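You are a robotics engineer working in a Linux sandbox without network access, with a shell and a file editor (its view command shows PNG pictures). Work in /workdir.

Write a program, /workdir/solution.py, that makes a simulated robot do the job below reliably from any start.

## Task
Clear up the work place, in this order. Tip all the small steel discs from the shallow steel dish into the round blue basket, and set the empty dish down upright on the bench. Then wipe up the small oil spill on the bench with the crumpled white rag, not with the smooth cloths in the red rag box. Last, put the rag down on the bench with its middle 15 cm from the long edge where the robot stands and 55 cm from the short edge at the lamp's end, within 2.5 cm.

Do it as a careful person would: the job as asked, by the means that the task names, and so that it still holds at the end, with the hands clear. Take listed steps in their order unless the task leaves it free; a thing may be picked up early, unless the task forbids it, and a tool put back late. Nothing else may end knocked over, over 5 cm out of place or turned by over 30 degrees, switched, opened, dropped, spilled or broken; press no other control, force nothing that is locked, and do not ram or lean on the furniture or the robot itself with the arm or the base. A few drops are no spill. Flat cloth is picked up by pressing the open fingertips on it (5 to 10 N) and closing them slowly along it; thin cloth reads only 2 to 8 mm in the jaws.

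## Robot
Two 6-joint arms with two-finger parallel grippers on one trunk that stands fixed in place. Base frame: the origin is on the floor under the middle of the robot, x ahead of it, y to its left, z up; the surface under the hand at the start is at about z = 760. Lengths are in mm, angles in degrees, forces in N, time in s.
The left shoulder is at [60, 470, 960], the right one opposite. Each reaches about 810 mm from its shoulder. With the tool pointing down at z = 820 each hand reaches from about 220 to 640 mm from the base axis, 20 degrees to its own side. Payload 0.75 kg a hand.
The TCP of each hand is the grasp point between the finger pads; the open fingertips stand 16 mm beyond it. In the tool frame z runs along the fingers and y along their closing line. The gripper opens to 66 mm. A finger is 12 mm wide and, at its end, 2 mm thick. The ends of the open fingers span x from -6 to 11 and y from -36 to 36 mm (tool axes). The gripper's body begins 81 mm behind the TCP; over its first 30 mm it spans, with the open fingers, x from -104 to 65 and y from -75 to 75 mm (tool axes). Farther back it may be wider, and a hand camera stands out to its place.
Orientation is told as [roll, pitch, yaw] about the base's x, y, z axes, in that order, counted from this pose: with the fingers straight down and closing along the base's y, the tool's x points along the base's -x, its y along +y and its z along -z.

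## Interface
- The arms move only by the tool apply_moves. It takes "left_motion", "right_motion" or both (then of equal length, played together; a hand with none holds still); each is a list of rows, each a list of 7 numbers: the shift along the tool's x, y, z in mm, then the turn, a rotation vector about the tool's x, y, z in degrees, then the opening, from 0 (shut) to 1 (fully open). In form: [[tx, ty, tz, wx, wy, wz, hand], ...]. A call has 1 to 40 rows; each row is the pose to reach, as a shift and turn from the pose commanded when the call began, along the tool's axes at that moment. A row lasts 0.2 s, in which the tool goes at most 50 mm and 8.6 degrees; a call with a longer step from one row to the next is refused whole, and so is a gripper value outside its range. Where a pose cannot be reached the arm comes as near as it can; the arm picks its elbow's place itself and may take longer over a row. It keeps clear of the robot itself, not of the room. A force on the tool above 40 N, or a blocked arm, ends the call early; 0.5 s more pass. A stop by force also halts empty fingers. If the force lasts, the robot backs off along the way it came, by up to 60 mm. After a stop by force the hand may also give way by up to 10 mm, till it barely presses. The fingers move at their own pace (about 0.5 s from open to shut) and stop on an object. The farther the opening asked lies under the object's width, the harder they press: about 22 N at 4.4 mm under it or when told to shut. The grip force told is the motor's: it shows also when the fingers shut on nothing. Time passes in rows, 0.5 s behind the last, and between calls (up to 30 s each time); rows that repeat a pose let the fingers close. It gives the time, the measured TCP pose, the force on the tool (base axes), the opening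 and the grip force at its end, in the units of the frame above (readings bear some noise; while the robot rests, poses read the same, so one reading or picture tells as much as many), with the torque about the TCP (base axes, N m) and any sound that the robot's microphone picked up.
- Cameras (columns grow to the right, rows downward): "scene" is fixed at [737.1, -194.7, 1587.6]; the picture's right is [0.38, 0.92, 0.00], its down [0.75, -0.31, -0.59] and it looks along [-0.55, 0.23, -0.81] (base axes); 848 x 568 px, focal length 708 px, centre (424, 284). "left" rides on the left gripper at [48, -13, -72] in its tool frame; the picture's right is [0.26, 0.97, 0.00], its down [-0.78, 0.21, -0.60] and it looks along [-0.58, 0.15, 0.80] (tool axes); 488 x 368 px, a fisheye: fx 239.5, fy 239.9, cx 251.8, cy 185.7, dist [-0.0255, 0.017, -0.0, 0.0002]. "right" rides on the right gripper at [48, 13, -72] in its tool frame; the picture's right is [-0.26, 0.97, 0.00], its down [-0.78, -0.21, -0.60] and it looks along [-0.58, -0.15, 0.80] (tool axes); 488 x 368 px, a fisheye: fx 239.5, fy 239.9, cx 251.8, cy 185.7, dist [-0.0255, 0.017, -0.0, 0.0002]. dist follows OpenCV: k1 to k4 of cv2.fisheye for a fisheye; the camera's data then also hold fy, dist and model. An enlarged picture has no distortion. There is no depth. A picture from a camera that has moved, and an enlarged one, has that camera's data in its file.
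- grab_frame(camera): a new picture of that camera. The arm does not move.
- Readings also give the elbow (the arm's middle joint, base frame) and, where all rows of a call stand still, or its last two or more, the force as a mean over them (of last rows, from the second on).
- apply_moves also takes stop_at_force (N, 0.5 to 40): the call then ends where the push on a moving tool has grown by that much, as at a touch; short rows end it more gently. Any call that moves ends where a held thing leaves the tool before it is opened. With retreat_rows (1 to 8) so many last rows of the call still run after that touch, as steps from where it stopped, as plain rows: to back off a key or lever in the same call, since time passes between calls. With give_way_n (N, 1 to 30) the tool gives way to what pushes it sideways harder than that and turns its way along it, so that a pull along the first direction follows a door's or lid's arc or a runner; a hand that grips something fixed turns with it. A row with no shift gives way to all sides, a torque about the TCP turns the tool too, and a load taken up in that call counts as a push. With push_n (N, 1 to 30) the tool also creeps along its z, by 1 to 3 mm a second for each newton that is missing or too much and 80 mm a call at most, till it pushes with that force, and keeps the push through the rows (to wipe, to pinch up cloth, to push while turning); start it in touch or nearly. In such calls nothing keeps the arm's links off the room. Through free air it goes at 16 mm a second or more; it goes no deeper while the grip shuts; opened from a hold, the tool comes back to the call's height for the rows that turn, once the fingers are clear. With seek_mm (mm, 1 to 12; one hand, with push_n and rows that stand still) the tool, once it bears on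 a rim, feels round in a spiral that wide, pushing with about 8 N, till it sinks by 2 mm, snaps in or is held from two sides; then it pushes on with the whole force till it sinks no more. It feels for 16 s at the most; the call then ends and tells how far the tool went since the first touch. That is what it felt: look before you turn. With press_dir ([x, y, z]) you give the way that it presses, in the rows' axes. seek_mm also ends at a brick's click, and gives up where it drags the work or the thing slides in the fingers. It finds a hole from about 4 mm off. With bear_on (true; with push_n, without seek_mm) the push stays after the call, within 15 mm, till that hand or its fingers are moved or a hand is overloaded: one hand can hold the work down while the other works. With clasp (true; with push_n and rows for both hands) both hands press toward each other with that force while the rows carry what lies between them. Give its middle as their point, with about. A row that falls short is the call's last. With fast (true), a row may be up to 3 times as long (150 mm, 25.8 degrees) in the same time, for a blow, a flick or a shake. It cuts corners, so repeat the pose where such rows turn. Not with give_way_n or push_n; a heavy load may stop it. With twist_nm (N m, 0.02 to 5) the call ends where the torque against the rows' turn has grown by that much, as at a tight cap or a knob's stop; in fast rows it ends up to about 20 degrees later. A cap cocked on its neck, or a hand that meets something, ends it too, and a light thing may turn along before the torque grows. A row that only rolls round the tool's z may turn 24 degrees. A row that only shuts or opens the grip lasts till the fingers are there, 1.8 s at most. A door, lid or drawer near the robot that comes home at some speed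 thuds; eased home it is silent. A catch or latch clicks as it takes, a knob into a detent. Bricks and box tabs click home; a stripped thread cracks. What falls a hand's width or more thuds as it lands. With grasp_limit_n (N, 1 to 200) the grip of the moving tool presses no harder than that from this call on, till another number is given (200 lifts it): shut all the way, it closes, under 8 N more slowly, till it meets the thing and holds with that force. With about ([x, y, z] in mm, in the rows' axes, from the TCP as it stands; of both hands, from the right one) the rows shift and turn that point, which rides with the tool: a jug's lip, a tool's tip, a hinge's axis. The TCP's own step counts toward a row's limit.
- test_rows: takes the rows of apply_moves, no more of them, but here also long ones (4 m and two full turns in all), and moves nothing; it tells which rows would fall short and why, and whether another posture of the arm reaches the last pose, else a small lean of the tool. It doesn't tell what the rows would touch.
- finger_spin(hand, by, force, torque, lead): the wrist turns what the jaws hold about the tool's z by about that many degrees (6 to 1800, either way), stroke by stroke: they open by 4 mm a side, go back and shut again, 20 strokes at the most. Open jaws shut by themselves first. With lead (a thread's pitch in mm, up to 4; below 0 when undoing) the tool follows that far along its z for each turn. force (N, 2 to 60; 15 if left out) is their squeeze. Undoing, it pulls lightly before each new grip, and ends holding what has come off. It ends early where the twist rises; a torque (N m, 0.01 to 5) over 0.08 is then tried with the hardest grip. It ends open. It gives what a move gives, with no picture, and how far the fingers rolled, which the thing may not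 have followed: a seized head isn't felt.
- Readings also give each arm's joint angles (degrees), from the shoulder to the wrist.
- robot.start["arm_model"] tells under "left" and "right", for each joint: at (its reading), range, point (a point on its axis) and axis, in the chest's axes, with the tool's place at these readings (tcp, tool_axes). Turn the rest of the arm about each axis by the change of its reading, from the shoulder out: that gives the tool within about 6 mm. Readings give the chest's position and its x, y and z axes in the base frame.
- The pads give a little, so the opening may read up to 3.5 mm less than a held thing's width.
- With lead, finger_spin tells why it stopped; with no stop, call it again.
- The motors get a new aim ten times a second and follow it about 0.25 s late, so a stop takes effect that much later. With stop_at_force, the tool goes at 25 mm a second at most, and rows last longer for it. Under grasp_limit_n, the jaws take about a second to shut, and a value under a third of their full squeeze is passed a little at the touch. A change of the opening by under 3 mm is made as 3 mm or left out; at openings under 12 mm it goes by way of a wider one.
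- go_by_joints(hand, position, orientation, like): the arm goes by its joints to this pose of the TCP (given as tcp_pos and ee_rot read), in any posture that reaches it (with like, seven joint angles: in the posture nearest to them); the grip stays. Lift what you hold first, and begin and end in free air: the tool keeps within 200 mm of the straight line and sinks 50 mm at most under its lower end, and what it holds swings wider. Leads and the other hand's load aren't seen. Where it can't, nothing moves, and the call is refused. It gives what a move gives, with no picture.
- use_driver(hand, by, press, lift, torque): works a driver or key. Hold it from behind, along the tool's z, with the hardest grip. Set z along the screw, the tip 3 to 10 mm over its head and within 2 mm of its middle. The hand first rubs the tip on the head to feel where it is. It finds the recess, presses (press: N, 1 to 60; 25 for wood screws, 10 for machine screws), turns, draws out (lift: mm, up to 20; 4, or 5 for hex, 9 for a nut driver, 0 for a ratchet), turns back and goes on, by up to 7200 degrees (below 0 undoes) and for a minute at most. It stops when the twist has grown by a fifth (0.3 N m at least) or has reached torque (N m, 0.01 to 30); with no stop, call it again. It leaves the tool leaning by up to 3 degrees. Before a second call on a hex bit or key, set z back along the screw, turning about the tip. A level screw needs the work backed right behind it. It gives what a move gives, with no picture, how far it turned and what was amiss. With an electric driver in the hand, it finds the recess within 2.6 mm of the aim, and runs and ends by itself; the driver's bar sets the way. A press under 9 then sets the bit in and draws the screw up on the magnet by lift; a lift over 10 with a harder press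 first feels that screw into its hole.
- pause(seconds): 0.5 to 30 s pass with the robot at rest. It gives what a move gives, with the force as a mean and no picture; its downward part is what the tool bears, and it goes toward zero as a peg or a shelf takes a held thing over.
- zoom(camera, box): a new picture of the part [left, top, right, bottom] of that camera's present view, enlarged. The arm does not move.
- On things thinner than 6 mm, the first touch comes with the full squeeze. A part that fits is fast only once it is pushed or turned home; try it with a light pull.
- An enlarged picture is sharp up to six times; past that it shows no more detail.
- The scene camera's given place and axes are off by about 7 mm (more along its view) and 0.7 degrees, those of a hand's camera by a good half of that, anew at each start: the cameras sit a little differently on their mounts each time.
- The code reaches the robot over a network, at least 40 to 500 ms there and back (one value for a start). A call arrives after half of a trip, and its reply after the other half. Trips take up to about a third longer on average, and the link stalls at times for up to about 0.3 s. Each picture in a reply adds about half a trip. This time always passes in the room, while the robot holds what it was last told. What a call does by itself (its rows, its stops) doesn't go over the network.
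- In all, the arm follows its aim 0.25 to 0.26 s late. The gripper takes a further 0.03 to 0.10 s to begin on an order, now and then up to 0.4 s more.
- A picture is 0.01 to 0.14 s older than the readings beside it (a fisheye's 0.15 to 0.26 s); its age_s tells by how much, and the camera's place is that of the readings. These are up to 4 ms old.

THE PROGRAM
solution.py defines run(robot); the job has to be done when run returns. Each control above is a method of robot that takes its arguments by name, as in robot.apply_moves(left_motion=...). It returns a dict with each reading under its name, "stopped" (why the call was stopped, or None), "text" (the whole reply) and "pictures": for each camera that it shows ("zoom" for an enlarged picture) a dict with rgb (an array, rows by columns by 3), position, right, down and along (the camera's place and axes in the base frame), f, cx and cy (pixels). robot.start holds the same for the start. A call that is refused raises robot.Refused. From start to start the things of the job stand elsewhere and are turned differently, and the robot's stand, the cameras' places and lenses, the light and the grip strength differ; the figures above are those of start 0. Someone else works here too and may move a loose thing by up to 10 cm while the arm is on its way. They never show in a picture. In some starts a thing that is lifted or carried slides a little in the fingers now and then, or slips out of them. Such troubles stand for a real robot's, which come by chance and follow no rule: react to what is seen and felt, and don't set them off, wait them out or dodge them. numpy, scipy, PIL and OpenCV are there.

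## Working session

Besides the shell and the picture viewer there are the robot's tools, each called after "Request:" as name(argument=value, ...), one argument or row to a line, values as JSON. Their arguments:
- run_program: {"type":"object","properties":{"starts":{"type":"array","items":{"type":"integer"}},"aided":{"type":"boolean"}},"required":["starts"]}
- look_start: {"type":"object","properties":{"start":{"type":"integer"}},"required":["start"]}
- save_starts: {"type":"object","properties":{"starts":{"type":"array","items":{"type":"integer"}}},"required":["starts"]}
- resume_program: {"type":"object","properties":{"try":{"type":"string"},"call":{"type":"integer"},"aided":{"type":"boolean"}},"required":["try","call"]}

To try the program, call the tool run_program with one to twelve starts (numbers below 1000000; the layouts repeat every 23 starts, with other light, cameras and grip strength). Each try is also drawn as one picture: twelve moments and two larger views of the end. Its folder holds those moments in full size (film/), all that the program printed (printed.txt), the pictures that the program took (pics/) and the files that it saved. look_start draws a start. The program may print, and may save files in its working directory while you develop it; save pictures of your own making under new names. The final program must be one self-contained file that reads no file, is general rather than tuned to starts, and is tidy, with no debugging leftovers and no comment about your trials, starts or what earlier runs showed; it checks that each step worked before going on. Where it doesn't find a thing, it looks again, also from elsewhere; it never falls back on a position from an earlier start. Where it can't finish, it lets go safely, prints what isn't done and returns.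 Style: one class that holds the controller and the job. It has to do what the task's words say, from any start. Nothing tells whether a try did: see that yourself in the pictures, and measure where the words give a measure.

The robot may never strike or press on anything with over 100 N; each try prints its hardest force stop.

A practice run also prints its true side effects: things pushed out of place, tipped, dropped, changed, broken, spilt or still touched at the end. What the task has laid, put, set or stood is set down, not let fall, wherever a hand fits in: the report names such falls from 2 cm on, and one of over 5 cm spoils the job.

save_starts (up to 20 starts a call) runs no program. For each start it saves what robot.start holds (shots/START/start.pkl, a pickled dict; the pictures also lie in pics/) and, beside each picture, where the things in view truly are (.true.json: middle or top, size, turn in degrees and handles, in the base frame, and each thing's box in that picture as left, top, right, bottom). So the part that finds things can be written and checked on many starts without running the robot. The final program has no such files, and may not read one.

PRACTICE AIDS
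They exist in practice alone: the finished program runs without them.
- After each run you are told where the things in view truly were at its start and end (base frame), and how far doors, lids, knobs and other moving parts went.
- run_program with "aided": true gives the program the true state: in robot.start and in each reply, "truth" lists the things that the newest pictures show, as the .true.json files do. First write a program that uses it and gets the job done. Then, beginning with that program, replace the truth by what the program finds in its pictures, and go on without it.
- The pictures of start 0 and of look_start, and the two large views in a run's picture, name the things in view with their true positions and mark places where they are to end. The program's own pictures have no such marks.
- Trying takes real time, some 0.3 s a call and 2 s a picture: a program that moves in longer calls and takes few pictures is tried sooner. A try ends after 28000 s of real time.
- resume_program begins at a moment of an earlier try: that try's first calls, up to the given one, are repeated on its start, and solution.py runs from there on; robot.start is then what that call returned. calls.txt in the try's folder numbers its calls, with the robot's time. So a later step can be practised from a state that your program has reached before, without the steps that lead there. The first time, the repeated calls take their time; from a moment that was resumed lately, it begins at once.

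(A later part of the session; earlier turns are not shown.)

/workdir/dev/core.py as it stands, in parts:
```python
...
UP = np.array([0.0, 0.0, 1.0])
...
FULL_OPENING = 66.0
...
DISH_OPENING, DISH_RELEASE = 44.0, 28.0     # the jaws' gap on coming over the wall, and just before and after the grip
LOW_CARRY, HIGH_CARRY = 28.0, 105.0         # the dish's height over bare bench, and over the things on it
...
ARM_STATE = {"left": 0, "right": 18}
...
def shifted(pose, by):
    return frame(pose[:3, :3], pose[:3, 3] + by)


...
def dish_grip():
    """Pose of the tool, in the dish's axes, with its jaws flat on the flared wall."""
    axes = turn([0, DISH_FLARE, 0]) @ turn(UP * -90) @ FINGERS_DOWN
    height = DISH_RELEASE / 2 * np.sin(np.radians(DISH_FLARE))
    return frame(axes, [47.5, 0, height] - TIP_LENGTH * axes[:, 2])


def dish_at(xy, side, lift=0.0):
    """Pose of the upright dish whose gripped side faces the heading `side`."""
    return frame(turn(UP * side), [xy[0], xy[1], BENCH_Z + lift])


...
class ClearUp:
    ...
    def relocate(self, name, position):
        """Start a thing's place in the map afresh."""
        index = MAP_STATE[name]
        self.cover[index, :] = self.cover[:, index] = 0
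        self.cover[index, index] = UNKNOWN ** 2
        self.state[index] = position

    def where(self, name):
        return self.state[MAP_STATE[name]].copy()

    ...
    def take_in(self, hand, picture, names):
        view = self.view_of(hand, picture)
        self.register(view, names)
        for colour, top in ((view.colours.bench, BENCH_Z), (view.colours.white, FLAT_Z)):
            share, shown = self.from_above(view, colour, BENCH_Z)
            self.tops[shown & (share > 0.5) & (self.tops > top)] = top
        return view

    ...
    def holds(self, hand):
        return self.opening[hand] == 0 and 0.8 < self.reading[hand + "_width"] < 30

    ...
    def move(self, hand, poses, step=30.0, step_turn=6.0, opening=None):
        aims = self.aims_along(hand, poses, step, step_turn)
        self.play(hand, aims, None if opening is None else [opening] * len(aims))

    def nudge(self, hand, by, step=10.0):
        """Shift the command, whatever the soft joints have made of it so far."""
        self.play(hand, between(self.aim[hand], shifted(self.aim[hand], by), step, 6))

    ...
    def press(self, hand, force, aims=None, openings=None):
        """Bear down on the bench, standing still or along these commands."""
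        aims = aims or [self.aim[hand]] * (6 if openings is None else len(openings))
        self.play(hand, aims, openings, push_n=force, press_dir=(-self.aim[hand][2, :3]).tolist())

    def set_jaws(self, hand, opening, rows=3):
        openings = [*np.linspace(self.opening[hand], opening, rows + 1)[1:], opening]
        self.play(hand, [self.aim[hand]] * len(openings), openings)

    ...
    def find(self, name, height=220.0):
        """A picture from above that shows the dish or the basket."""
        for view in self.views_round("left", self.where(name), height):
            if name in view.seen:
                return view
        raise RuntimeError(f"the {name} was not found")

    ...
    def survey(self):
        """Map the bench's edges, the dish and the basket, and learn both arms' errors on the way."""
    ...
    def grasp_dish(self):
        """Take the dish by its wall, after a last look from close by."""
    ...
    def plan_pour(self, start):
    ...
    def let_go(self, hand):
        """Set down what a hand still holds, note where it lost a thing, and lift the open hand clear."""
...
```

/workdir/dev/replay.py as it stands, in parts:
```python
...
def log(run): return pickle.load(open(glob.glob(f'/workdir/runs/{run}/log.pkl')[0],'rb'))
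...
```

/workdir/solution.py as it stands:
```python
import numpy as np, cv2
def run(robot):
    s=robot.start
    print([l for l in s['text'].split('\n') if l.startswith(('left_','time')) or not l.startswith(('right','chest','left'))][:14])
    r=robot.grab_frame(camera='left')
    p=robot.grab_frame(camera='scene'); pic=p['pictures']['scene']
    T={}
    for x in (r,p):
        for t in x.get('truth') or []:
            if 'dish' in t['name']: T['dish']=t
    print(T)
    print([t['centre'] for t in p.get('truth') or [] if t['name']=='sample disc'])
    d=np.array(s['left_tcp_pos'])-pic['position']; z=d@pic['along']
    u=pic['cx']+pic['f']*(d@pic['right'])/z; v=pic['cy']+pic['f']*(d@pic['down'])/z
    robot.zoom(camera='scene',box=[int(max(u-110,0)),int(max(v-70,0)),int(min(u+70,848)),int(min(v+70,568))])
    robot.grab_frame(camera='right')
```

Request:
resume_program(
  try="023_start2314",
  call=31,
  aided=true,
)

```text
start 2314: the program ran to its end; ended at 53 s after 4 calls; force stops 0; side effects: none; picture: runs/024_start2314/film.png
truly, at the start (base frame, mm): steel sample dish middle [338.0, 279.0, 772.0], turned -119.0 degrees; blue basket middle [445.0, 90.0, 793.0], turned -90.0 degrees; sample disc middle [332.0, 268.0, 765.0], turned -22.0 degrees; sample disc middle [350.0, 279.0, 765.0], turned -22.0 degrees; sample disc middle [332.0, 289.0, 765.0], turned -57.0 degrees; sample disc middle [322.0, 250.0, 765.0], turned -85.0 degrees; sample disc middle [351.0, 249.0, 765.0], turned -112.0 degrees; sample disc middle [369.0, 270.0, 765.0], turned -73.0 degrees; sample disc middle [365.0, 298.0, 765.0], turned -70.0 degrees; sample disc middle [340.0, 311.0, 765.0], turned -113.0 degrees; sample disc middle [314.0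, 301.0, 765.0], turned -113.0 degrees; sample disc middle [306.0, 273.0, 765.0], turned 1.0 degrees; green bench top top [635.0, -600.0, 760.0], turned -90.0 degrees; white rag middle [313.0, -147.0, 768.0], its own corners [[227.0, -169.0, 760.0], [348.0, -232.0, 760.0], [387.0, -119.0, 764.0], [282.0, -55.0, 760.0]], 76% lying open; dimmer dial middle [557.0, 186.0, 797.0], turned to 0.0 degrees (shut 0.0, open 270.0); lamp dimmer middle [582.0, 294.0, 794.0], turned -5.0 degrees
truly, at the end (base frame, mm): steel sample dish middle [338.0, 279.0, 772.0], turned -119.0 degrees; blue basket middle [445.0, 90.0, 793.0], turned -90.0 degrees; sample disc middle [332.0, 268.0, 765.0], turned -22.0 degrees; sample disc middle [350.0, 279.0, 765.0], turned -22.0 degrees; sample disc middle [332.0, 289.0, 765.0], turned -57.0 degrees; sample disc middle [322.0, 250.0, 765.0], turned -85.0 degrees; sample disc middle [351.0, 249.0, 765.0], turned -112.0 degrees; sample disc middle [369.0, 270.0, 765.0], turned -73.0 degrees; sample disc middle [365.0, 298.0, 765.0], turned -70.0 degrees; sample disc middle [340.0, 311.0, 765.0], turned -113.0 degrees; sample disc middle [314.0, 301.0, 765.0], turned -113.0 degrees; sample disc middle [306.0, 273.0, 765.0], turned 1.0 degrees; white rag middle [313.0, -147.0, 768.0], its own corners [[227.0, -169.0, 760.0], [348.0, -232.0, 760.0], [387.0, -119.0, 764.0], [282.0, -55.0, 760.0]], 76% lying open; green basket middle [468.0, -293.0, 793.0], turned -78.0 degrees; passed disc middle [450.0, -260.0, 770.0], turned -61.0 degrees; passed disc middle [475.0, -255.0, 771.0], turned -63.0 degrees
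truly, parts that move: dimmer dial turns from 0 (shut) to 270 (open) degrees: 0 at the start, 0 to 0 on the way, 0 at the end
['time_s: 50.4', 'left_tcp_pos: [330.0, 331.9, 779.7]', 'left_ee_rot: [-23.3, 1.6, 0.2]', 'left_contact_force: [-2.7, 2.4, 6.3]', 'left_mean force: [-4.16, 1.53, 6.25]', 'left_moment: [-0.18, 0.35, -0.25]', 'left_width: 28.1', 'left_gripper_force: 0.1', 'left_joint angles: [12.1, 16.9, 0.0, 135.9, 46.9, 32.5, -28.7]', 'left_elbow: [201.1, 440.0, 1230.0]']
{'dish': {'name': 'steel sample dish', 'centre': [338.0, 279.0, 772.0], 'size': [110.0, 107.0, 23.0], 'yaw': -119.0, 'tilt': 0, 'foot_top_z': [760.0, 783.0]}}
[[332.0, 268.0, 765.0], [350.0, 279.0, 765.0], [332.0, 289.0, 765.0], [322.0, 250.0, 765.0], [351.0, 249.0, 765.0], [369.0, 270.0, 765.0], [365.0, 298.0, 765.0], [340.0, 311.0, 765.0], [314.0, 301.0, 765.0], [306.0, 273.0, 765.0]]
```

Request:
resume_program(
  try="023_start2314",
  call=32,
  aided=true,
)

```text
start 2314: the program ran to its end; ended at 56 s after 4 calls; force stops 0; side effects: sample dish is still touched; picture: runs/025_start2314/film.png
truly, at the start (base frame, mm): steel sample dish middle [338.0, 279.0, 772.0], turned -119.0 degrees; blue basket middle [445.0, 90.0, 793.0], turned -90.0 degrees; sample disc middle [332.0, 268.0, 765.0], turned -22.0 degrees; sample disc middle [350.0, 279.0, 765.0], turned -22.0 degrees; sample disc middle [332.0, 289.0, 765.0], turned -57.0 degrees; sample disc middle [322.0, 250.0, 765.0], turned -85.0 degrees; sample disc middle [351.0, 249.0, 765.0], turned -112.0 degrees; sample disc middle [369.0, 270.0, 765.0], turned -73.0 degrees; sample disc middle [365.0, 298.0, 765.0], turned -70.0 degrees; sample disc middle [340.0, 311.0, 765.0], turned -113.0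 degrees; sample disc middle [314.0, 301.0, 765.0], turned -113.0 degrees; sample disc middle [306.0, 273.0, 765.0], turned 1.0 degrees; green bench top top [635.0, -600.0, 760.0], turned -90.0 degrees; white rag middle [313.0, -147.0, 768.0], its own corners [[227.0, -169.0, 760.0], [348.0, -232.0, 760.0], [387.0, -119.0, 764.0], [282.0, -55.0, 760.0]], 76% lying open; dimmer dial middle [557.0, 186.0, 797.0], turned to 0.0 degrees (shut 0.0, open 270.0); lamp dimmer middle [582.0, 294.0, 794.0], turned -5.0 degrees
truly, at the end (base frame, mm): steel sample dish middle [331.0, 282.0, 774.0], turned -127.0 degrees; blue basket middle [445.0, 90.0, 793.0], turned -90.0 degrees; sample disc middle [321.0, 272.0, 768.0], turned -26.0 degrees; sample disc middle [340.0, 282.0, 767.0], turned -31.0 degrees; sample disc middle [324.0, 295.0, 766.0], turned -69.0 degrees; sample disc middle [311.0, 257.0, 768.0], turned -94.0 degrees; sample disc middle [331.0, 248.0, 769.0], turned -115.0 degrees; sample disc middle [342.0, 265.0, 769.0], turned -125.0 degrees; sample disc middle [355.0, 295.0, 767.0], turned -97.0 degrees; sample disc middle [337.0, 314.0, 766.0], turned -122.0 degrees; sample disc middle [309.0, 307.0, 765.0], turned -122.0 degrees; sample disc middle [303.0, 280.0, 767.0], turned 0.0 degrees; white rag middle [313.0, -147.0, 768.0], its own corners [[227.0, -169.0, 760.0], [348.0, -232.0, 760.0], [387.0, -119.0, 764.0], [282.0, -55.0, 760.0]], 76% lying open; green basket middle [468.0, -293.0, 793.0], turned -78.0 degrees; passed disc middle [450.0, -260.0, 770.0], turned -61.0 degrees; passed disc middle [475.0, -255.0, 771.0], turned -63.0 degrees
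truly, parts that move: dimmer dial turns from 0 (shut) to 270 (open) degrees: 0 at the start, 0 to 0 on the way, 0 at the end
['time_s: 52.7', 'left_tcp_pos: [330.4, 331.8, 779.2]', 'left_ee_rot: [-23.2, 1.4, -0.1]', 'left_contact_force: [0.6, 2.8, 6.3]', 'left_mean force: [-3.86, 1.08, 5.98]', 'left_moment: [-0.1, 0.36, -0.25]', 'left_width: 1.9', 'left_gripper_force: 33.5', 'left_joint angles: [12.2, 17.0, 0.0, 135.9, 46.9, 32.4, -29.1]', 'left_elbow: [201.1, 440.0, 1230.0]']
{'dish': {'name': 'steel sample dish', 'centre': [331.0, 282.0, 774.0], 'size': [110.0, 107.0, 23.0], 'yaw': -127.0, 'tilt': 3, 'foot_top_z': [758.0, 789.0]}}
[[321.0, 272.0, 768.0], [340.0, 282.0, 767.0], [324.0, 295.0, 766.0], [311.0, 257.0, 768.0], [330.0, 248.0, 769.0], [342.0, 265.0, 769.0], [355.0, 295.0, 767.0], [337.0, 314.0, 766.0], [309.0, 307.0, 765.0], [303.0, 280.0, 767.0]]
```

Request:
resume_program(
  try="023_start2314",
  call=33,
  aided=true,
)

```text
start 2314: the program ran to its end; ended at 61 s after 4 calls; force stops 0; side effects: sample dish tipped; sample dish is still touched; picture: runs/026_start2314/film.png
truly, at the start (base frame, mm): steel sample dish middle [338.0, 279.0, 772.0], turned -119.0 degrees; blue basket middle [445.0, 90.0, 793.0], turned -90.0 degrees; sample disc middle [332.0, 268.0, 765.0], turned -22.0 degrees; sample disc middle [350.0, 279.0, 765.0], turned -22.0 degrees; sample disc middle [332.0, 289.0, 765.0], turned -57.0 degrees; sample disc middle [322.0, 250.0, 765.0], turned -85.0 degrees; sample disc middle [351.0, 249.0, 765.0], turned -112.0 degrees; sample disc middle [369.0, 270.0, 765.0], turned -73.0 degrees; sample disc middle [365.0, 298.0, 765.0], turned -70.0 degrees; sample disc middle [340.0, 311.0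, 765.0], turned -113.0 degrees; sample disc middle [314.0, 301.0, 765.0], turned -113.0 degrees; sample disc middle [306.0, 273.0, 765.0], turned 1.0 degrees; green bench top top [635.0, -600.0, 760.0], turned -90.0 degrees; white rag middle [313.0, -147.0, 768.0], its own corners [[227.0, -169.0, 760.0], [348.0, -232.0, 760.0], [387.0, -119.0, 764.0], [282.0, -55.0, 760.0]], 76% lying open; dimmer dial middle [557.0, 186.0, 797.0], turned to 0.0 degrees (shut 0.0, open 270.0); lamp dimmer middle [582.0, 294.0, 794.0], turned -5.0 degrees
truly, at the end (base frame, mm): steel sample dish middle [396.0, 51.0, 878.0], turned -43.0 degrees; blue basket middle [445.0, 90.0, 793.0], turned -90.0 degrees; sample disc middle [404.0, 51.0, 863.0], turned 49.0 degrees; sample disc middle [395.0, 77.0, 855.0], turned 56.0 degrees; sample disc middle [388.0, 62.0, 868.0], turned 33.0 degrees; sample disc middle [421.0, 32.0, 864.0], turned -21.0 degrees; sample disc middle [422.0, 49.0, 854.0], turned -28.0 degrees; sample disc middle [412.0, 66.0, 851.0], turned -49.0 degrees; sample disc middle [377.0, 78.0, 866.0], turned -8.0 degrees; sample disc middle [368.0, 66.0, 878.0], turned -40.0 degrees; sample disc middle [380.0, 49.0, 880.0], turned -45.0 degrees; sample disc middle [401.0, 35.0, 874.0], turned 96.0 degrees; white rag middle [313.0, -147.0, 768.0], its own corners [[227.0, -169.0, 760.0], [348.0, -232.0, 760.0], [387.0, -119.0, 764.0], [282.0, -55.0, 760.0]], 76% lying open; green basket middle [468.0, -293.0, 793.0], turned -78.0 degrees; passed disc middle [450.0, -260.0, 770.0], turned -61.0 degrees; passed disc middle [475.0, -255.0, 771.0], turned -63.0 degrees
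truly, parts that move: dimmer dial turns from 0 (shut) to 270 (open) degrees: 0 at the start, 0 to 0 on the way, 0 at the end
['time_s: 57.8', 'left_tcp_pos: [353.8, 70.3, 905.7]', 'left_ee_rot: [8.4, 26.5, 94.6]', 'left_contact_force: [-3.7, 4.2, 1.0]', 'left_moment: [-0.08, -0.33, 0.14]', 'left_width: 1.9', 'left_gripper_force: 32.7', 'left_joint angles: [44.4, 23.0, 0.0, 92.8, 30.0, 53.2, 121.1]', 'left_elbow: [183.0, 349.9, 1213.2]']
{'dish': {'name': 'steel sample dish', 'centre': [396.0, 50.0, 878.0], 'size': [110.0, 107.0, 23.0], 'yaw': -43.0, 'tilt': 40, 'foot_top_z': [831.0, 926.0]}}
[[405.0, 51.0, 864.0], [395.0, 77.0, 856.0], [388.0, 62.0, 868.0], [421.0, 31.0, 864.0], [422.0, 49.0, 854.0], [412.0, 65.0, 851.0], [378.0, 78.0, 866.0], [368.0, 66.0, 879.0], [380.0, 49.0, 880.0], [401.0, 35.0, 874.0]]
```

```bash
cd /workdir/runs; ls 026_start2314/pics 025_start2314/pics; python3 - <<'E'
import cv2,glob,numpy as np
def crop(p,b,s=(740,520)):
    im=cv2.imread(p)[b[1]:b[3],b[0]:b[2]]; im=cv2.resize(im,s,interpolation=cv2.INTER_CUBIC); cv2.putText(im,p[:13]+p[-14:],(4,510),0,.6,(0,255,255),1); return im
a=crop('023_start2314/pics/043_right.png',(230,190,450,345))
b=crop(sorted(glob.glob('026_start2314/pics/*right.png'))[-1],(230,190,450,345))
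c=crop('023_start2314/film/02_90s.png',(0,0,640,400))
d=crop(sorted(glob.glob('025_start2314/pics/*left.png'))[-1],(60,30,400,270))
cv2.imwrite('/workdir/dev/t.png',np.vstack([np.hstack([a,b]),np.hstack([c,d])]))
E
```

```text
025_start2314/pics:
042_left.json
042_left.png
043_scene.json
043_scene.png
044_zoom.json
044_zoom.png
045_right.json
045_right.png

026_start2314/pics:
044_left.json
044_left.png
045_scene.json
045_scene.png
046_zoom.json
046_zoom.png
047_right.json
047_right.png
```

View /workdir/dev/t.png

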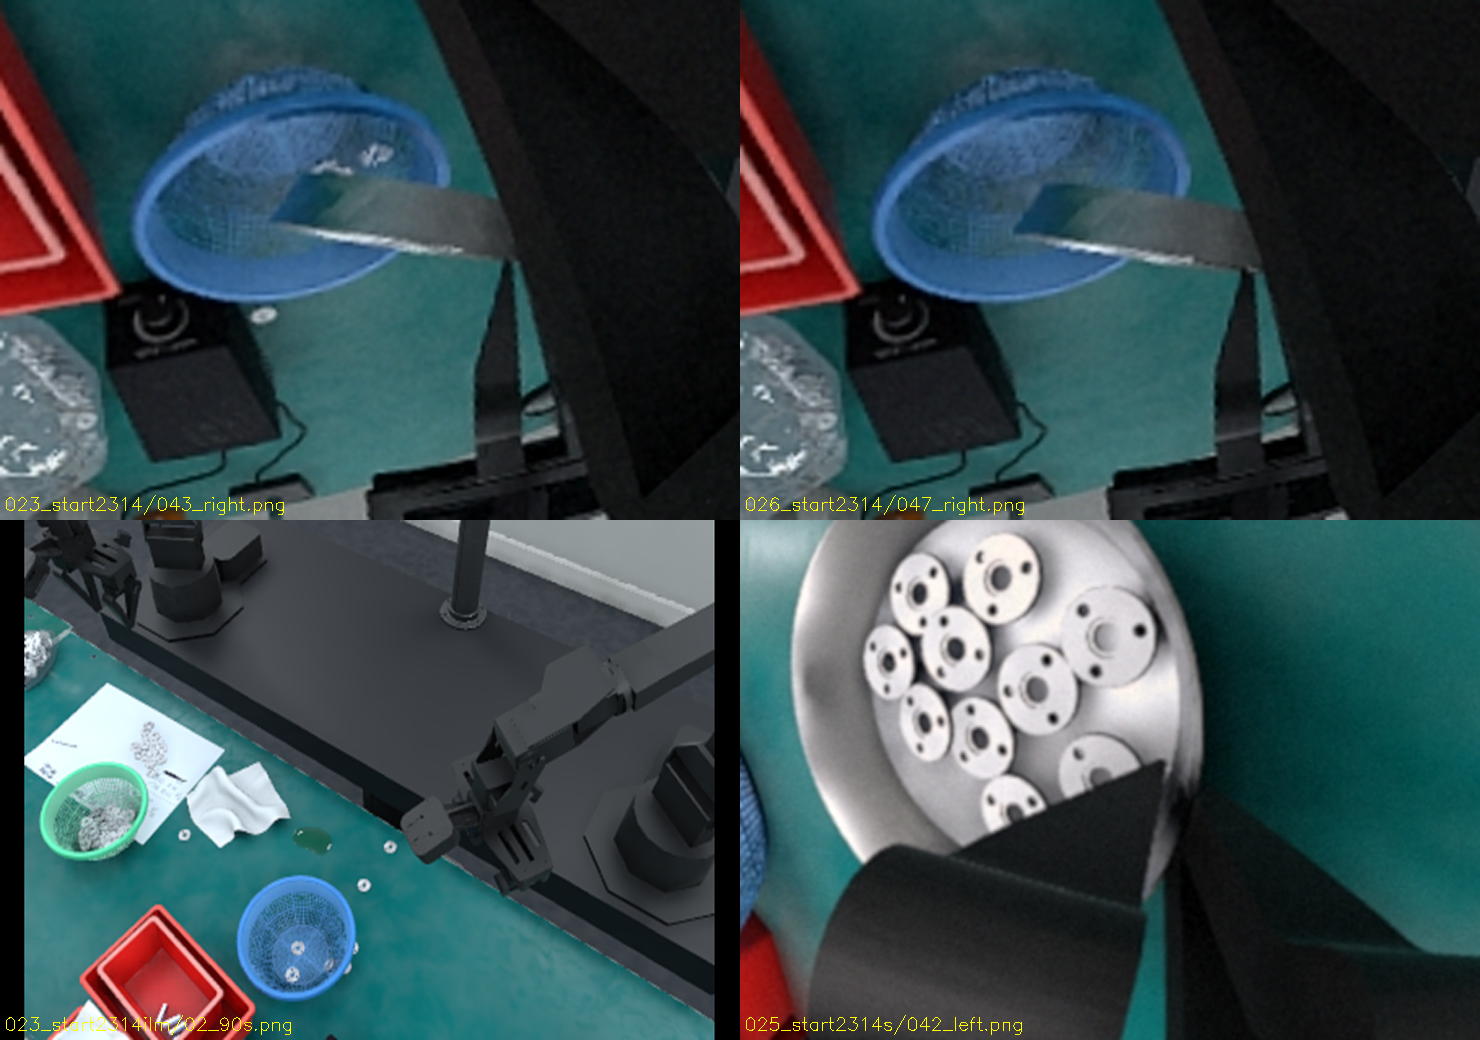

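Request:
resume_program(
  try="023_start2316",
  call=32,
  aided=true,
)

```text
start 2316: the program ran to its end; ended at 54 s after 4 calls; force stops 0; side effects: sample dish is still touched; picture: runs/027_start2316/film.png
truly, at the start (base frame, mm): steel sample dish middle [271.0, 137.0, 772.0], turned 175.0 degrees; blue basket middle [445.0, 40.0, 793.0], turned -90.0 degrees; sample disc middle [259.0, 138.0, 765.0], turned -88.0 degrees; sample disc middle [276.0, 126.0, 765.0], turned -88.0 degrees; sample disc middle [278.0, 147.0, 765.0], turned -123.0 degrees; sample disc middle [238.0, 140.0, 765.0], turned -150.0 degrees; sample disc middle [249.0, 113.0, 765.0], turned -178.0 degrees; sample disc middle [276.0, 105.0, 765.0], turned -139.0 degrees; sample disc middle [299.0, 120.0, 765.0], turned -136.0 degrees; sample disc middle [301.0, 149.0, 765.0], turned -179.0 degrees; sample disc middle [281.0, 168.0, 765.0], turned -179.0 degrees; sample disc middle [253.0, 164.0, 765.0], turned -65.0 degrees; green bench top top [635.0, -650.0, 760.0], turned -90.0 degrees; white rag middle [313.0, -197.0, 768.0], its own corners [[227.0, -219.0, 760.0], [348.0, -282.0, 760.0], [387.0, -169.0, 764.0], [282.0, -105.0, 760.0]], 76% lying open; dimmer dial middle [557.0, 136.0, 797.0], turned to 0.0 degrees (shut 0.0, open 270.0); lamp dimmer middle [582.0, 244.0, 794.0], turned -5.0 degrees
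truly, at the end (base frame, mm): steel sample dish middle [272.0, 140.0, 773.0], turned 175.0 degrees; blue basket middle [445.0, 40.0, 793.0], turned -90.0 degrees; sample disc middle [260.0, 141.0, 766.0], turned -88.0 degrees; sample disc middle [278.0, 130.0, 766.0], turned -88.0 degrees; sample disc middle [279.0, 150.0, 766.0], turned -123.0 degrees; sample disc middle [240.0, 143.0, 766.0], turned -151.0 degrees; sample disc middle [250.0, 118.0, 767.0], turned -179.0 degrees; sample disc middle [277.0, 109.0, 767.0], turned -139.0 degrees; sample disc middle [300.0, 124.0, 766.0], turned -136.0 degrees; sample disc middle [303.0, 151.0, 765.0], turned -179.0 degrees; sample disc middle [282.0, 170.0, 765.0], turned -179.0 degrees; sample disc middle [254.0, 167.0, 766.0], turned -65.0 degrees; white rag middle [313.0, -197.0, 768.0], its own corners [[227.0, -219.0, 760.0], [348.0, -282.0, 760.0], [387.0, -169.0, 764.0], [282.0, -105.0, 760.0]], 76% lying open; green basket middle [468.0, -343.0, 793.0], turned -78.0 degrees; passed disc middle [450.0, -310.0, 770.0], turned -61.0 degrees; passed disc middle [475.0, -305.0, 771.0], turned -63.0 degrees
truly, parts that move: dimmer dial turns from 0 (shut) to 270 (open) degrees: 0 at the start, 0 to 0 on the way, 0 at the end
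['time_s: 51.3', 'left_tcp_pos: [293.7, 186.7, 782.4]', 'left_ee_rot: [-23.1, -0.2, -29.8]', 'left_contact_force: [-7.8, 6.0, 4.3]', 'left_mean force: [-7.82, 5.64, 4.1]', 'left_moment: [-0.04, -0.25, 0.17]', 'left_width: 2.5', 'left_gripper_force: 31.6', 'left_joint angles: [38.3, 23.5, 0.0, 121.4, 38.9, 38.1, -23.2]', 'left_elbow: [197.0, 362.1, 1211.2]']
{'dish': {'name': 'steel sample dish', 'centre': [272.0, 140.0, 773.0], 'size': [110.0, 107.0, 23.0], 'yaw': 175.0, 'tilt': 2, 'foot_top_z': [759.0, 787.0]}}
[[260.0, 141.0, 766.0], [277.0, 130.0, 766.0], [279.0, 150.0, 766.0], [240.0, 143.0, 766.0], [250.0, 118.0, 767.0], [277.0, 109.0, 767.0], [300.0, 124.0, 766.0], [303.0, 151.0, 765.0], [282.0, 171.0, 765.0], [254.0, 167.0, 766.0]]
```

Request:
resume_program(
  try="023_start2316",
  call=33,
  aided=true,
)

```text
start 2316: the program ran to its end; ended at 60 s after 4 calls; force stops 0; side effects: sample dish tipped; sample dish is still touched; picture: runs/028_start2316/film.png
truly, at the start (base frame, mm): steel sample dish middle [271.0, 137.0, 772.0], turned 175.0 degrees; blue basket middle [445.0, 40.0, 793.0], turned -90.0 degrees; sample disc middle [259.0, 138.0, 765.0], turned -88.0 degrees; sample disc middle [276.0, 126.0, 765.0], turned -88.0 degrees; sample disc middle [278.0, 147.0, 765.0], turned -123.0 degrees; sample disc middle [238.0, 140.0, 765.0], turned -150.0 degrees; sample disc middle [249.0, 113.0, 765.0], turned -178.0 degrees; sample disc middle [276.0, 105.0, 765.0], turned -139.0 degrees; sample disc middle [299.0, 120.0, 765.0], turned -136.0 degrees; sample disc middle [301.0, 149.0, 765.0], turned -179.0 degrees; sample disc middle [281.0, 168.0, 765.0], turned -179.0 degrees; sample disc middle [253.0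, 164.0, 765.0], turned -65.0 degrees; green bench top top [635.0, -650.0, 760.0], turned -90.0 degrees; white rag middle [313.0, -197.0, 768.0], its own corners [[227.0, -219.0, 760.0], [348.0, -282.0, 760.0], [387.0, -169.0, 764.0], [282.0, -105.0, 760.0]], 76% lying open; dimmer dial middle [557.0, 136.0, 797.0], turned to 0.0 degrees (shut 0.0, open 270.0); lamp dimmer middle [582.0, 244.0, 794.0], turned -5.0 degrees
truly, at the end (base frame, mm): steel sample dish middle [396.0, 5.0, 878.0], turned -64.0 degrees; blue basket middle [445.0, 40.0, 793.0], turned -90.0 degrees; sample disc middle [406.0, -2.0, 867.0], turned 31.0 degrees; sample disc middle [397.0, 15.0, 862.0], turned 22.0 degrees; sample disc middle [381.0, 13.0, 873.0], turned -29.0 degrees; sample disc middle [420.0, -16.0, 866.0], turned 6.0 degrees; sample disc middle [422.0, 0.0, 855.0], turned -59.0 degrees; sample disc middle [413.0, 17.0, 850.0], turned -31.0 degrees; sample disc middle [391.0, 32.0, 855.0], turned -25.0 degrees; sample disc middle [375.0, 31.0, 867.0], turned -51.0 degrees; sample disc middle [364.0, 20.0, 880.0], turned -67.0 degrees; sample disc middle [390.0, -4.0, 878.0], turned 50.0 degrees; white rag middle [313.0, -197.0, 768.0], its own corners [[227.0, -219.0, 760.0], [348.0, -282.0, 760.0], [387.0, -169.0, 764.0], [282.0, -105.0, 760.0]], 76% lying open; green basket middle [468.0, -343.0, 793.0], turned -78.0 degrees; passed disc middle [450.0, -310.0, 770.0], turned -61.0 degrees; passed disc middle [475.0, -305.0, 771.0], turned -63.0 degrees
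truly, parts that move: dimmer dial turns from 0 (shut) to 270 (open) degrees: 0 at the start, 0 to 0 on the way, 0 at the end
['time_s: 57.2', 'left_tcp_pos: [353.8, 16.9, 912.9]', 'left_ee_rot: [7.8, 28.4, 94.5]', 'left_contact_force: [0.3, -2.0, 3.9]', 'left_moment: [0.01, -0.12, 0.04]', 'left_width: 2.5', 'left_gripper_force: 31.3', 'left_joint angles: [48.7, 28.5, 0.0, 82.7, 29.1, 53.7, 126.8]', 'left_elbow: [189.0, 323.1, 1195.2]']
{'dish': {'name': 'steel sample dish', 'centre': [396.0, 5.0, 878.0], 'size': [110.0, 107.0, 23.0], 'yaw': -64.0, 'tilt': 42, 'foot_top_z': [823.0, 934.0]}}
[[406.0, -3.0, 867.0], [397.0, 15.0, 862.0], [381.0, 13.0, 874.0], [420.0, -17.0, 866.0], [422.0, 0.0, 855.0], [413.0, 17.0, 850.0], [391.0, 32.0, 856.0], [375.0, 30.0, 867.0], [364.0, 20.0, 881.0], [390.0, -5.0, 879.0]]
```

```bash
cd /workdir/dev; python3 - <<'E'
from replay import *
L=log('018_start28')
for i,r in enumerate(L[27:56],27):
    T=r.get('truth') or []
    d=[t for t in T if 'dish' in t['name']]
    print(i,r['call'],r.get('time_s'),r.get('who'),r.get('left_width'),r.get('left_gripper_force'),r.get('left_tcp_pos'),(d[0]['centre'],d[0]['yaw'],d[0]['tilt']) if d else None,sum(t['name']=='sample disc' for t in T),r.get('stopped'),list(r.get('pictures',{})))
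print(L[33]['text'][:900])
E
grep -l "left the tool" ../runs/*/log.txt | wc -l; grep "left the tool" ../runs/*/log.txt | grep -v close_along | cut -c1-200 | head -30
```

```text
27 apply_moves 30.9 ['nudge', 'grasp_dish'] 44.2 0.1 [318.6, 272.5, 791.6] ([319.0, 213.0, 772.0], 59.0, 0) 10 None []
28 apply_moves 31.8 ['nudge', 'centre_over'] 44.2 0.1 [325.2, 270.3, 792.0] ([319.0, 213.0, 772.0], 59.0, 0) 10 None []
29 apply_moves 33.6 ['press', 'grasp_dish'] 44.2 0.1 [324.8, 269.6, 788.8] ([319.0, 213.0, 772.0], 59.0, 0) 10 None []
30 apply_moves 35.5 ['set_jaws', 'grasp_dish'] 1.9 33.3 [326.7, 269.0, 788.2] ([314.0, 214.0, 775.0], 53.0, 4) 10 None []
31 apply_moves 37.8 ['pour', 'empty_dish'] 0.0 25.1 [317.4, 269.2, 879.0] ([309.0, 227.0, 772.0], 51.0, 0) 10 stopped in row 6 (left hand): the held thing left the tool; the commanded pose is now the measured one []
32 apply_moves 38.6 ['nudge', 'rise'] 0.0 24.6 [314.0, 270.9, 885.4] ([309.0, 227.0, 772.0], 51.0, 0) 10 None []
33 apply_moves 40.1 ['set_jaws', 'let_go'] 65.9 0.1 [314.7, 270.9, 887.4] ([309.0, 227.0, 772.0], 51.0, 0) 10 None []
34 go_by_joints 41.6 ['travel', 'look_down_on'] 65.9 0.0 [284.2, 229.2, 925.7] ([309.0, 227.0, 772.0], 51.0, 0) 10 None []
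35 pause 42.7 ['look', 'look_down_on'] 65.9 0.0 [284.2, 228.9, 925.8] ([309.0, 227.0, 772.0], 51.0, 0) 10 None []
36 grab_frame None ['look', 'look_down_on'] None None None ([309.0, 227.0, 772.0], 51.0, 0) 10 None ['left']
37 go_by_joints 44.4 ['travel', 'watch_basket'] 65.9 0.1 [284.4, 228.7, 925.9] ([309.0, 227.0, 772.0], 51.0, 0) 10 None []
38 pause 45.5 ['look', 'watch_basket'] 65.9 0.0 [284.5, 228.5, 926.0] ([309.0, 227.0, 772.0], 51.0, 0) 10 None []
39 grab_frame None ['look', 'watch_basket'] None None None ([309.0, 227.0, 772.0], 51.0, 0) 10 None ['right']
40 go_by_joints 47.5 ['travel', 'grasp_dish'] 65.9 0.1 [307.8, 300.8, 900.2] ([309.0, 227.0, 772.0], 51.0, 0) 10 None []
41 apply_moves 49.3 ['grasp_dish', 'empty_dish'] 44.2 0.1 [311.7, 302.4, 827.8] ([309.0, 227.0, 772.0], 51.0, 0) 10 None []
42 pause 50.5 ['look', 'grasp_dish'] 44.2 0.1 [312.3, 303.2, 826.2] ([309.0, 227.0, 772.0], 51.0, 0) 10 None []
43 grab_frame None ['look', 'grasp_dish'] None None None ([309.0, 227.0, 772.0], 51.0, 0) 10 None ['left']
44 apply_moves 52.6 ['nudge', 'grasp_dish'] 44.2 0.0 [307.9, 285.7, 793.4] ([309.0, 227.0, 772.0], 51.0, 0) 10 None []
45 apply_moves 53.4 ['nudge', 'centre_over'] 44.2 0.0 [315.1, 283.6, 793.3] ([309.0, 227.0, 772.0], 51.0, 0) 10 None []
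46 apply_moves 55.3 ['press', 'grasp_dish'] 44.2 0.0 [315.0, 283.2, 788.8] ([309.0, 227.0, 772.0], 51.0, 0) 10 None []
47 apply_moves 57.1 ['set_jaws', 'grasp_dish'] 1.9 32.1 [315.4, 282.4, 788.2] ([309.0, 227.0, 774.0], 52.0, 3) 10 None []
48 apply_moves 61.9 ['pour', 'empty_dish'] 1.9 32.8 [363.4, 24.3, 922.4] ([398.0, 5.0, 879.0], 137.0, 41) 10 None []
49 grab_frame None ['look', 'pour'] None None None ([398.0, 5.0, 879.0], 137.0, 41) 10 None ['right']
50 apply_moves 65.9 ['pour', 'empty_dish'] 1.9 33.1 [452.4, 97.1, 956.8] ([437.0, 38.0, 914.0], 130.0, 117) 10 None []
51 apply_moves 71.8 ['pour', 'empty_dish'] 1.9 33.3 [314.1, 285.7, 803.5] ([311.0, 228.0, 782.0], 52.0, 3) 10 None []
52 apply_moves 74.6 ['set_dish_down', 'empty_dish'] 1.9 32.9 [423.9, 489.0, 797.9] ([419.0, 430.0, 778.0], 51.0, 9) 10 None []
53 apply_moves 76.5 ['press', 'set_dish_down'] 1.9 33.2 [424.7, 488.7, 797.9] ([420.0, 430.0, 778.0], 51.0, 9) 10 None []
54 apply_moves 78.3 ['set_jaws', 'set_dish_down'] 43.5 0.0 [424.6, 489.0, 796.2] ([420.0, 428.0, 772.0], 51.0, 0) 10 None []
55 apply_moves 80.8 ['set_dish_down', 'empty_dish'] 43.5 0.1 [421.8, 516.8, 916.5] ([420.0, 428.0, 772.0], 51.0, 0) 10 None []
time_s: 40.1
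left_tcp_pos: [314.7, 270.9, 887.4]
left_ee_rot: [-25.7, 6.4, 7.4]
left_contact_force: [2.8, 0.8, -7.5]
left_mean force: [0.96, -0.53, -8.43]
left_moment: [-0.07, 0.15, -0.03]
left_width: 65.9
left_gripper_force: 0.1
left_joint angles: [22.8, -0.4, 0.0, 130.8, 35.4, 47.3, 7.7]
left_elbow: [113.0, 448.0, 1260.0]
right_tcp_pos: [465.8, -215.3, 990.8]
right_ee_rot: [0.5, 0.5, 93.8]
right_contact_force: [4.1, 2.4, 2.7]
right_mean force: [4.31, 2.5, 2.69]
right_moment: [-0.08, 0.31, 0.02]
right_width: 65.9
right_gripper_force: 0.2
right_joint angles: [32.2, 25.2, 0.0, 67.7, -0.2, 87.7, -61.6]
right_elbow: [214.0, -373.2, 1205.9]
left joints allow a turn about the tool's z of: [180.0, -160.0]
chest position: [-0.0, 0.0, 959.9]
chest axes: [[1.0, 0.0, 0.0], [0.0, 1.0, 0.0], [0.0, 0.0, 1.0]]
22
../runs/014_start7/log.txt:#27  45.5 [ 143] pour<empty_dish          l true [301.3 214.  887.3] read [308.0, 212.5, 888.4] F [0. 0. 0.] w 0.0 25.1 stopped in row 8 (left hand): the held thing left the
../runs/014_start7/log.txt:MISHAP empty_dish stopped in row 8 (left hand): the held thing left the tool; the commanded pose is now the measured one
../runs/015_start25/log.txt:#102 238.9 [1046] press<pinch_rag          l true [273.8 -15.1 776.6] read [276.5, -17.5, 776.9] F [-1.  3.  1.] w 22.1 0.1 stopped in row 8 (left hand): the held thing lef
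../runs/015_start25/log.txt:MISHAP put_rag_away stopped in row 8 (left hand): the held thing left the tool; the commanded pose is now the measured one
../runs/015_start25/log.txt:#114 259.1 [1122] press<pinch_rag          l true [272.5 -14.1 777.8] read [274.5, -17.4, 777.1] F [0. 2. 0.] w 38.4 0.0 stopped in row 5 (left hand): the held thing left t
../runs/015_start25/log.txt:MISHAP put_rag_away stopped in row 5 (left hand): the held thing left the tool; the commanded pose is now the measured one
../runs/015_start28/log.txt:#65  92.1 [ 283] press<pinch_rag          r true [ 313.3 -192.2  776.8] read [309.1, -202.0, 776.7] F [0. 1. 2.] w 53.4 1.2 stopped in row 2 (right hand): the held thing le
../runs/015_start28/log.txt:MISHAP wipe_up stopped in row 2 (right hand): the held thing left the tool; the commanded pose is now the measured one
../runs/017_start28/log.txt:#128 206.1 [ 387] nudge<fetch_disc         l true [372.2  54.5 784.8] read [373.7, 60.7, 789.7] F [ 5. -6.  1.] w 0.0 25.9 stopped in row 3 (left hand): the held thing left
../runs/017_start28/log.txt:MISHAP gather_discs stopped in row 3 (left hand): the held thing left the tool; the commanded pose is now the measured one
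../runs/017_start28/log.txt:#235 368.5 [ 695] lay_disc_in<let_go       l true [444.3   7.6 883.5] read [447.4, 17.0, 886.6] F [ 2. -2.  2.] w 0.0 25.7 stopped in row 9 (left hand): the held thing left
../runs/017_start28/log.txt:MISHAP gather_discs stopped in row 9 (left hand): the held thing left the tool; the commanded pose is now the measured one
../runs/017_start30/log.txt:#133 254.8 [ 413] nudge<rise               l true [294.9  33.1 870.7] read [299.7, 29.8, 869.7] F [ 4. -7.  3.] w 0.0 23.5 stopped in row 2 (left hand): the held thing left
../runs/017_start30/log.txt:MISHAP gather_discs stopped in row 2 (left hand): the held thing left the tool; the commanded pose is now the measured one
../runs/017_start30/log.txt:#200 380.5 [ 613] lay_disc_in<let_go       l true [365.5  37.5 885.8] read [370.5, 36.3, 885.4] F [-7. 10. -2.] w 0.0 21.8 stopped in row 4 (left hand): the held thing left
../runs/017_start30/log.txt:MISHAP gather_discs stopped in row 4 (left hand): the held thing left the tool; the commanded pose is now the measured one
../runs/018_start28/log.txt:#31  37.8 [  76] pour<empty_dish          l true [316.6 267.5 875.7] read [317.4, 269.2, 879.0] F [-3.  1. -1.] w 0.0 25.1 stopped in row 6 (left hand): the held thing left
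../runs/018_start28/log.txt:MISHAP empty_dish stopped in row 6 (left hand): the held thing left the tool; the commanded pose is now the measured one
../runs/021_start109/log.txt:MISHAP wipe_up what was held has left the tool
../runs/021_start110/log.txt:MISHAP put_rag_away what was held has left the tool
../runs/021_start111/log.txt:MISHAP wipe_up what was held has left the tool
../runs/021_start112/log.txt:MISHAP empty_dish what was held has left the tool
../runs/021_start113/log.txt:MISHAP empty_dish what was held has left the tool
../runs/021_start115/log.txt:MISHAP empty_dish what was held has left the tool
```

```bash
cd /workdir; cat > dev/exp1.py <<'E'

# ---- experiment: repeated carries ----
import time
np.set_printoptions(precision=1, suppress=True, linewidth=200)
def run(robot):
    j = ClearUp(robot); t0 = time.time()
    for hand in ARM_STATE: j.take_in(hand, robot.start["pictures"][hand], ("basket", "dish", "long"))
    j.survey(); j.find("dish", 170); side = j.grasp_dish(); home = j.where("dish")
    rng = np.random.default_rng(int(abs(home[0]) * 100))
    def state():
        T = j.reading.get('truth') or []
        d = [t for t in T if 'dish' in t['name']][0]; c = np.array(d['centre'])
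        n = sum(t['name'] == 'sample disc' and np.linalg.norm(np.array(t['centre']) - c) < 58 for t in T)
        tool = j.tool('left')
        return (c - tool[:3, 3]) @ tool[:3, :3], d['tilt'], n, j.reading['left_width']
    f = open('log.txt', 'w'); events = []; last = 10; done = 0
    for k in range(24):
        try:
            a = state()
            raised = dish_at(home, side, HIGH_CARRY) @ dish_grip(); poses = j.plan_pour(raised)
            j.move("left", [raised, shifted(poses[0], UP * 20), poses[1]], step=22, step_turn=7)
            b = state()
            j.move("left", [shifted(poses[0], UP * 20), raised, dish_at(home, side, 10) @ dish_grip()], step=30, step_turn=7)
            c = state(); done += 1
            print(k, a, b, c, file=f)
            if c[2] < last or np.linalg.norm(c[0] - a[0]) > 3: events.append((k, a, b, c))
            last = c[2]
            j.press("left", 2); j.set_jaws("left", DISH_RELEASE / FULL_OPENING)
            T = j.reading['truth']
            j.nudge("left", np.r_[rng.normal(0, 2, 2), 2]); j.press("left", 2); j.set_jaws("left", 0, 4)
            if not j.holds("left"): raise RuntimeError("missed")
        except RuntimeError as e:
            events.append((k, str(e)[:60], state())); print(k, e, state(), file=f)
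            j.holding['left'] = None; j.let_go('left'); j.relocate('dish', home); j.find("dish", 170); side = j.grasp_dish(); home = j.where("dish"); last = state()[2]
    f.close()
    print('cycles', done, 'real', round(time.time() - t0))
    for e in events: print(e)
E
cat dev/core.py dev/exp1.py > solution.py
```

```text
(no output)
```

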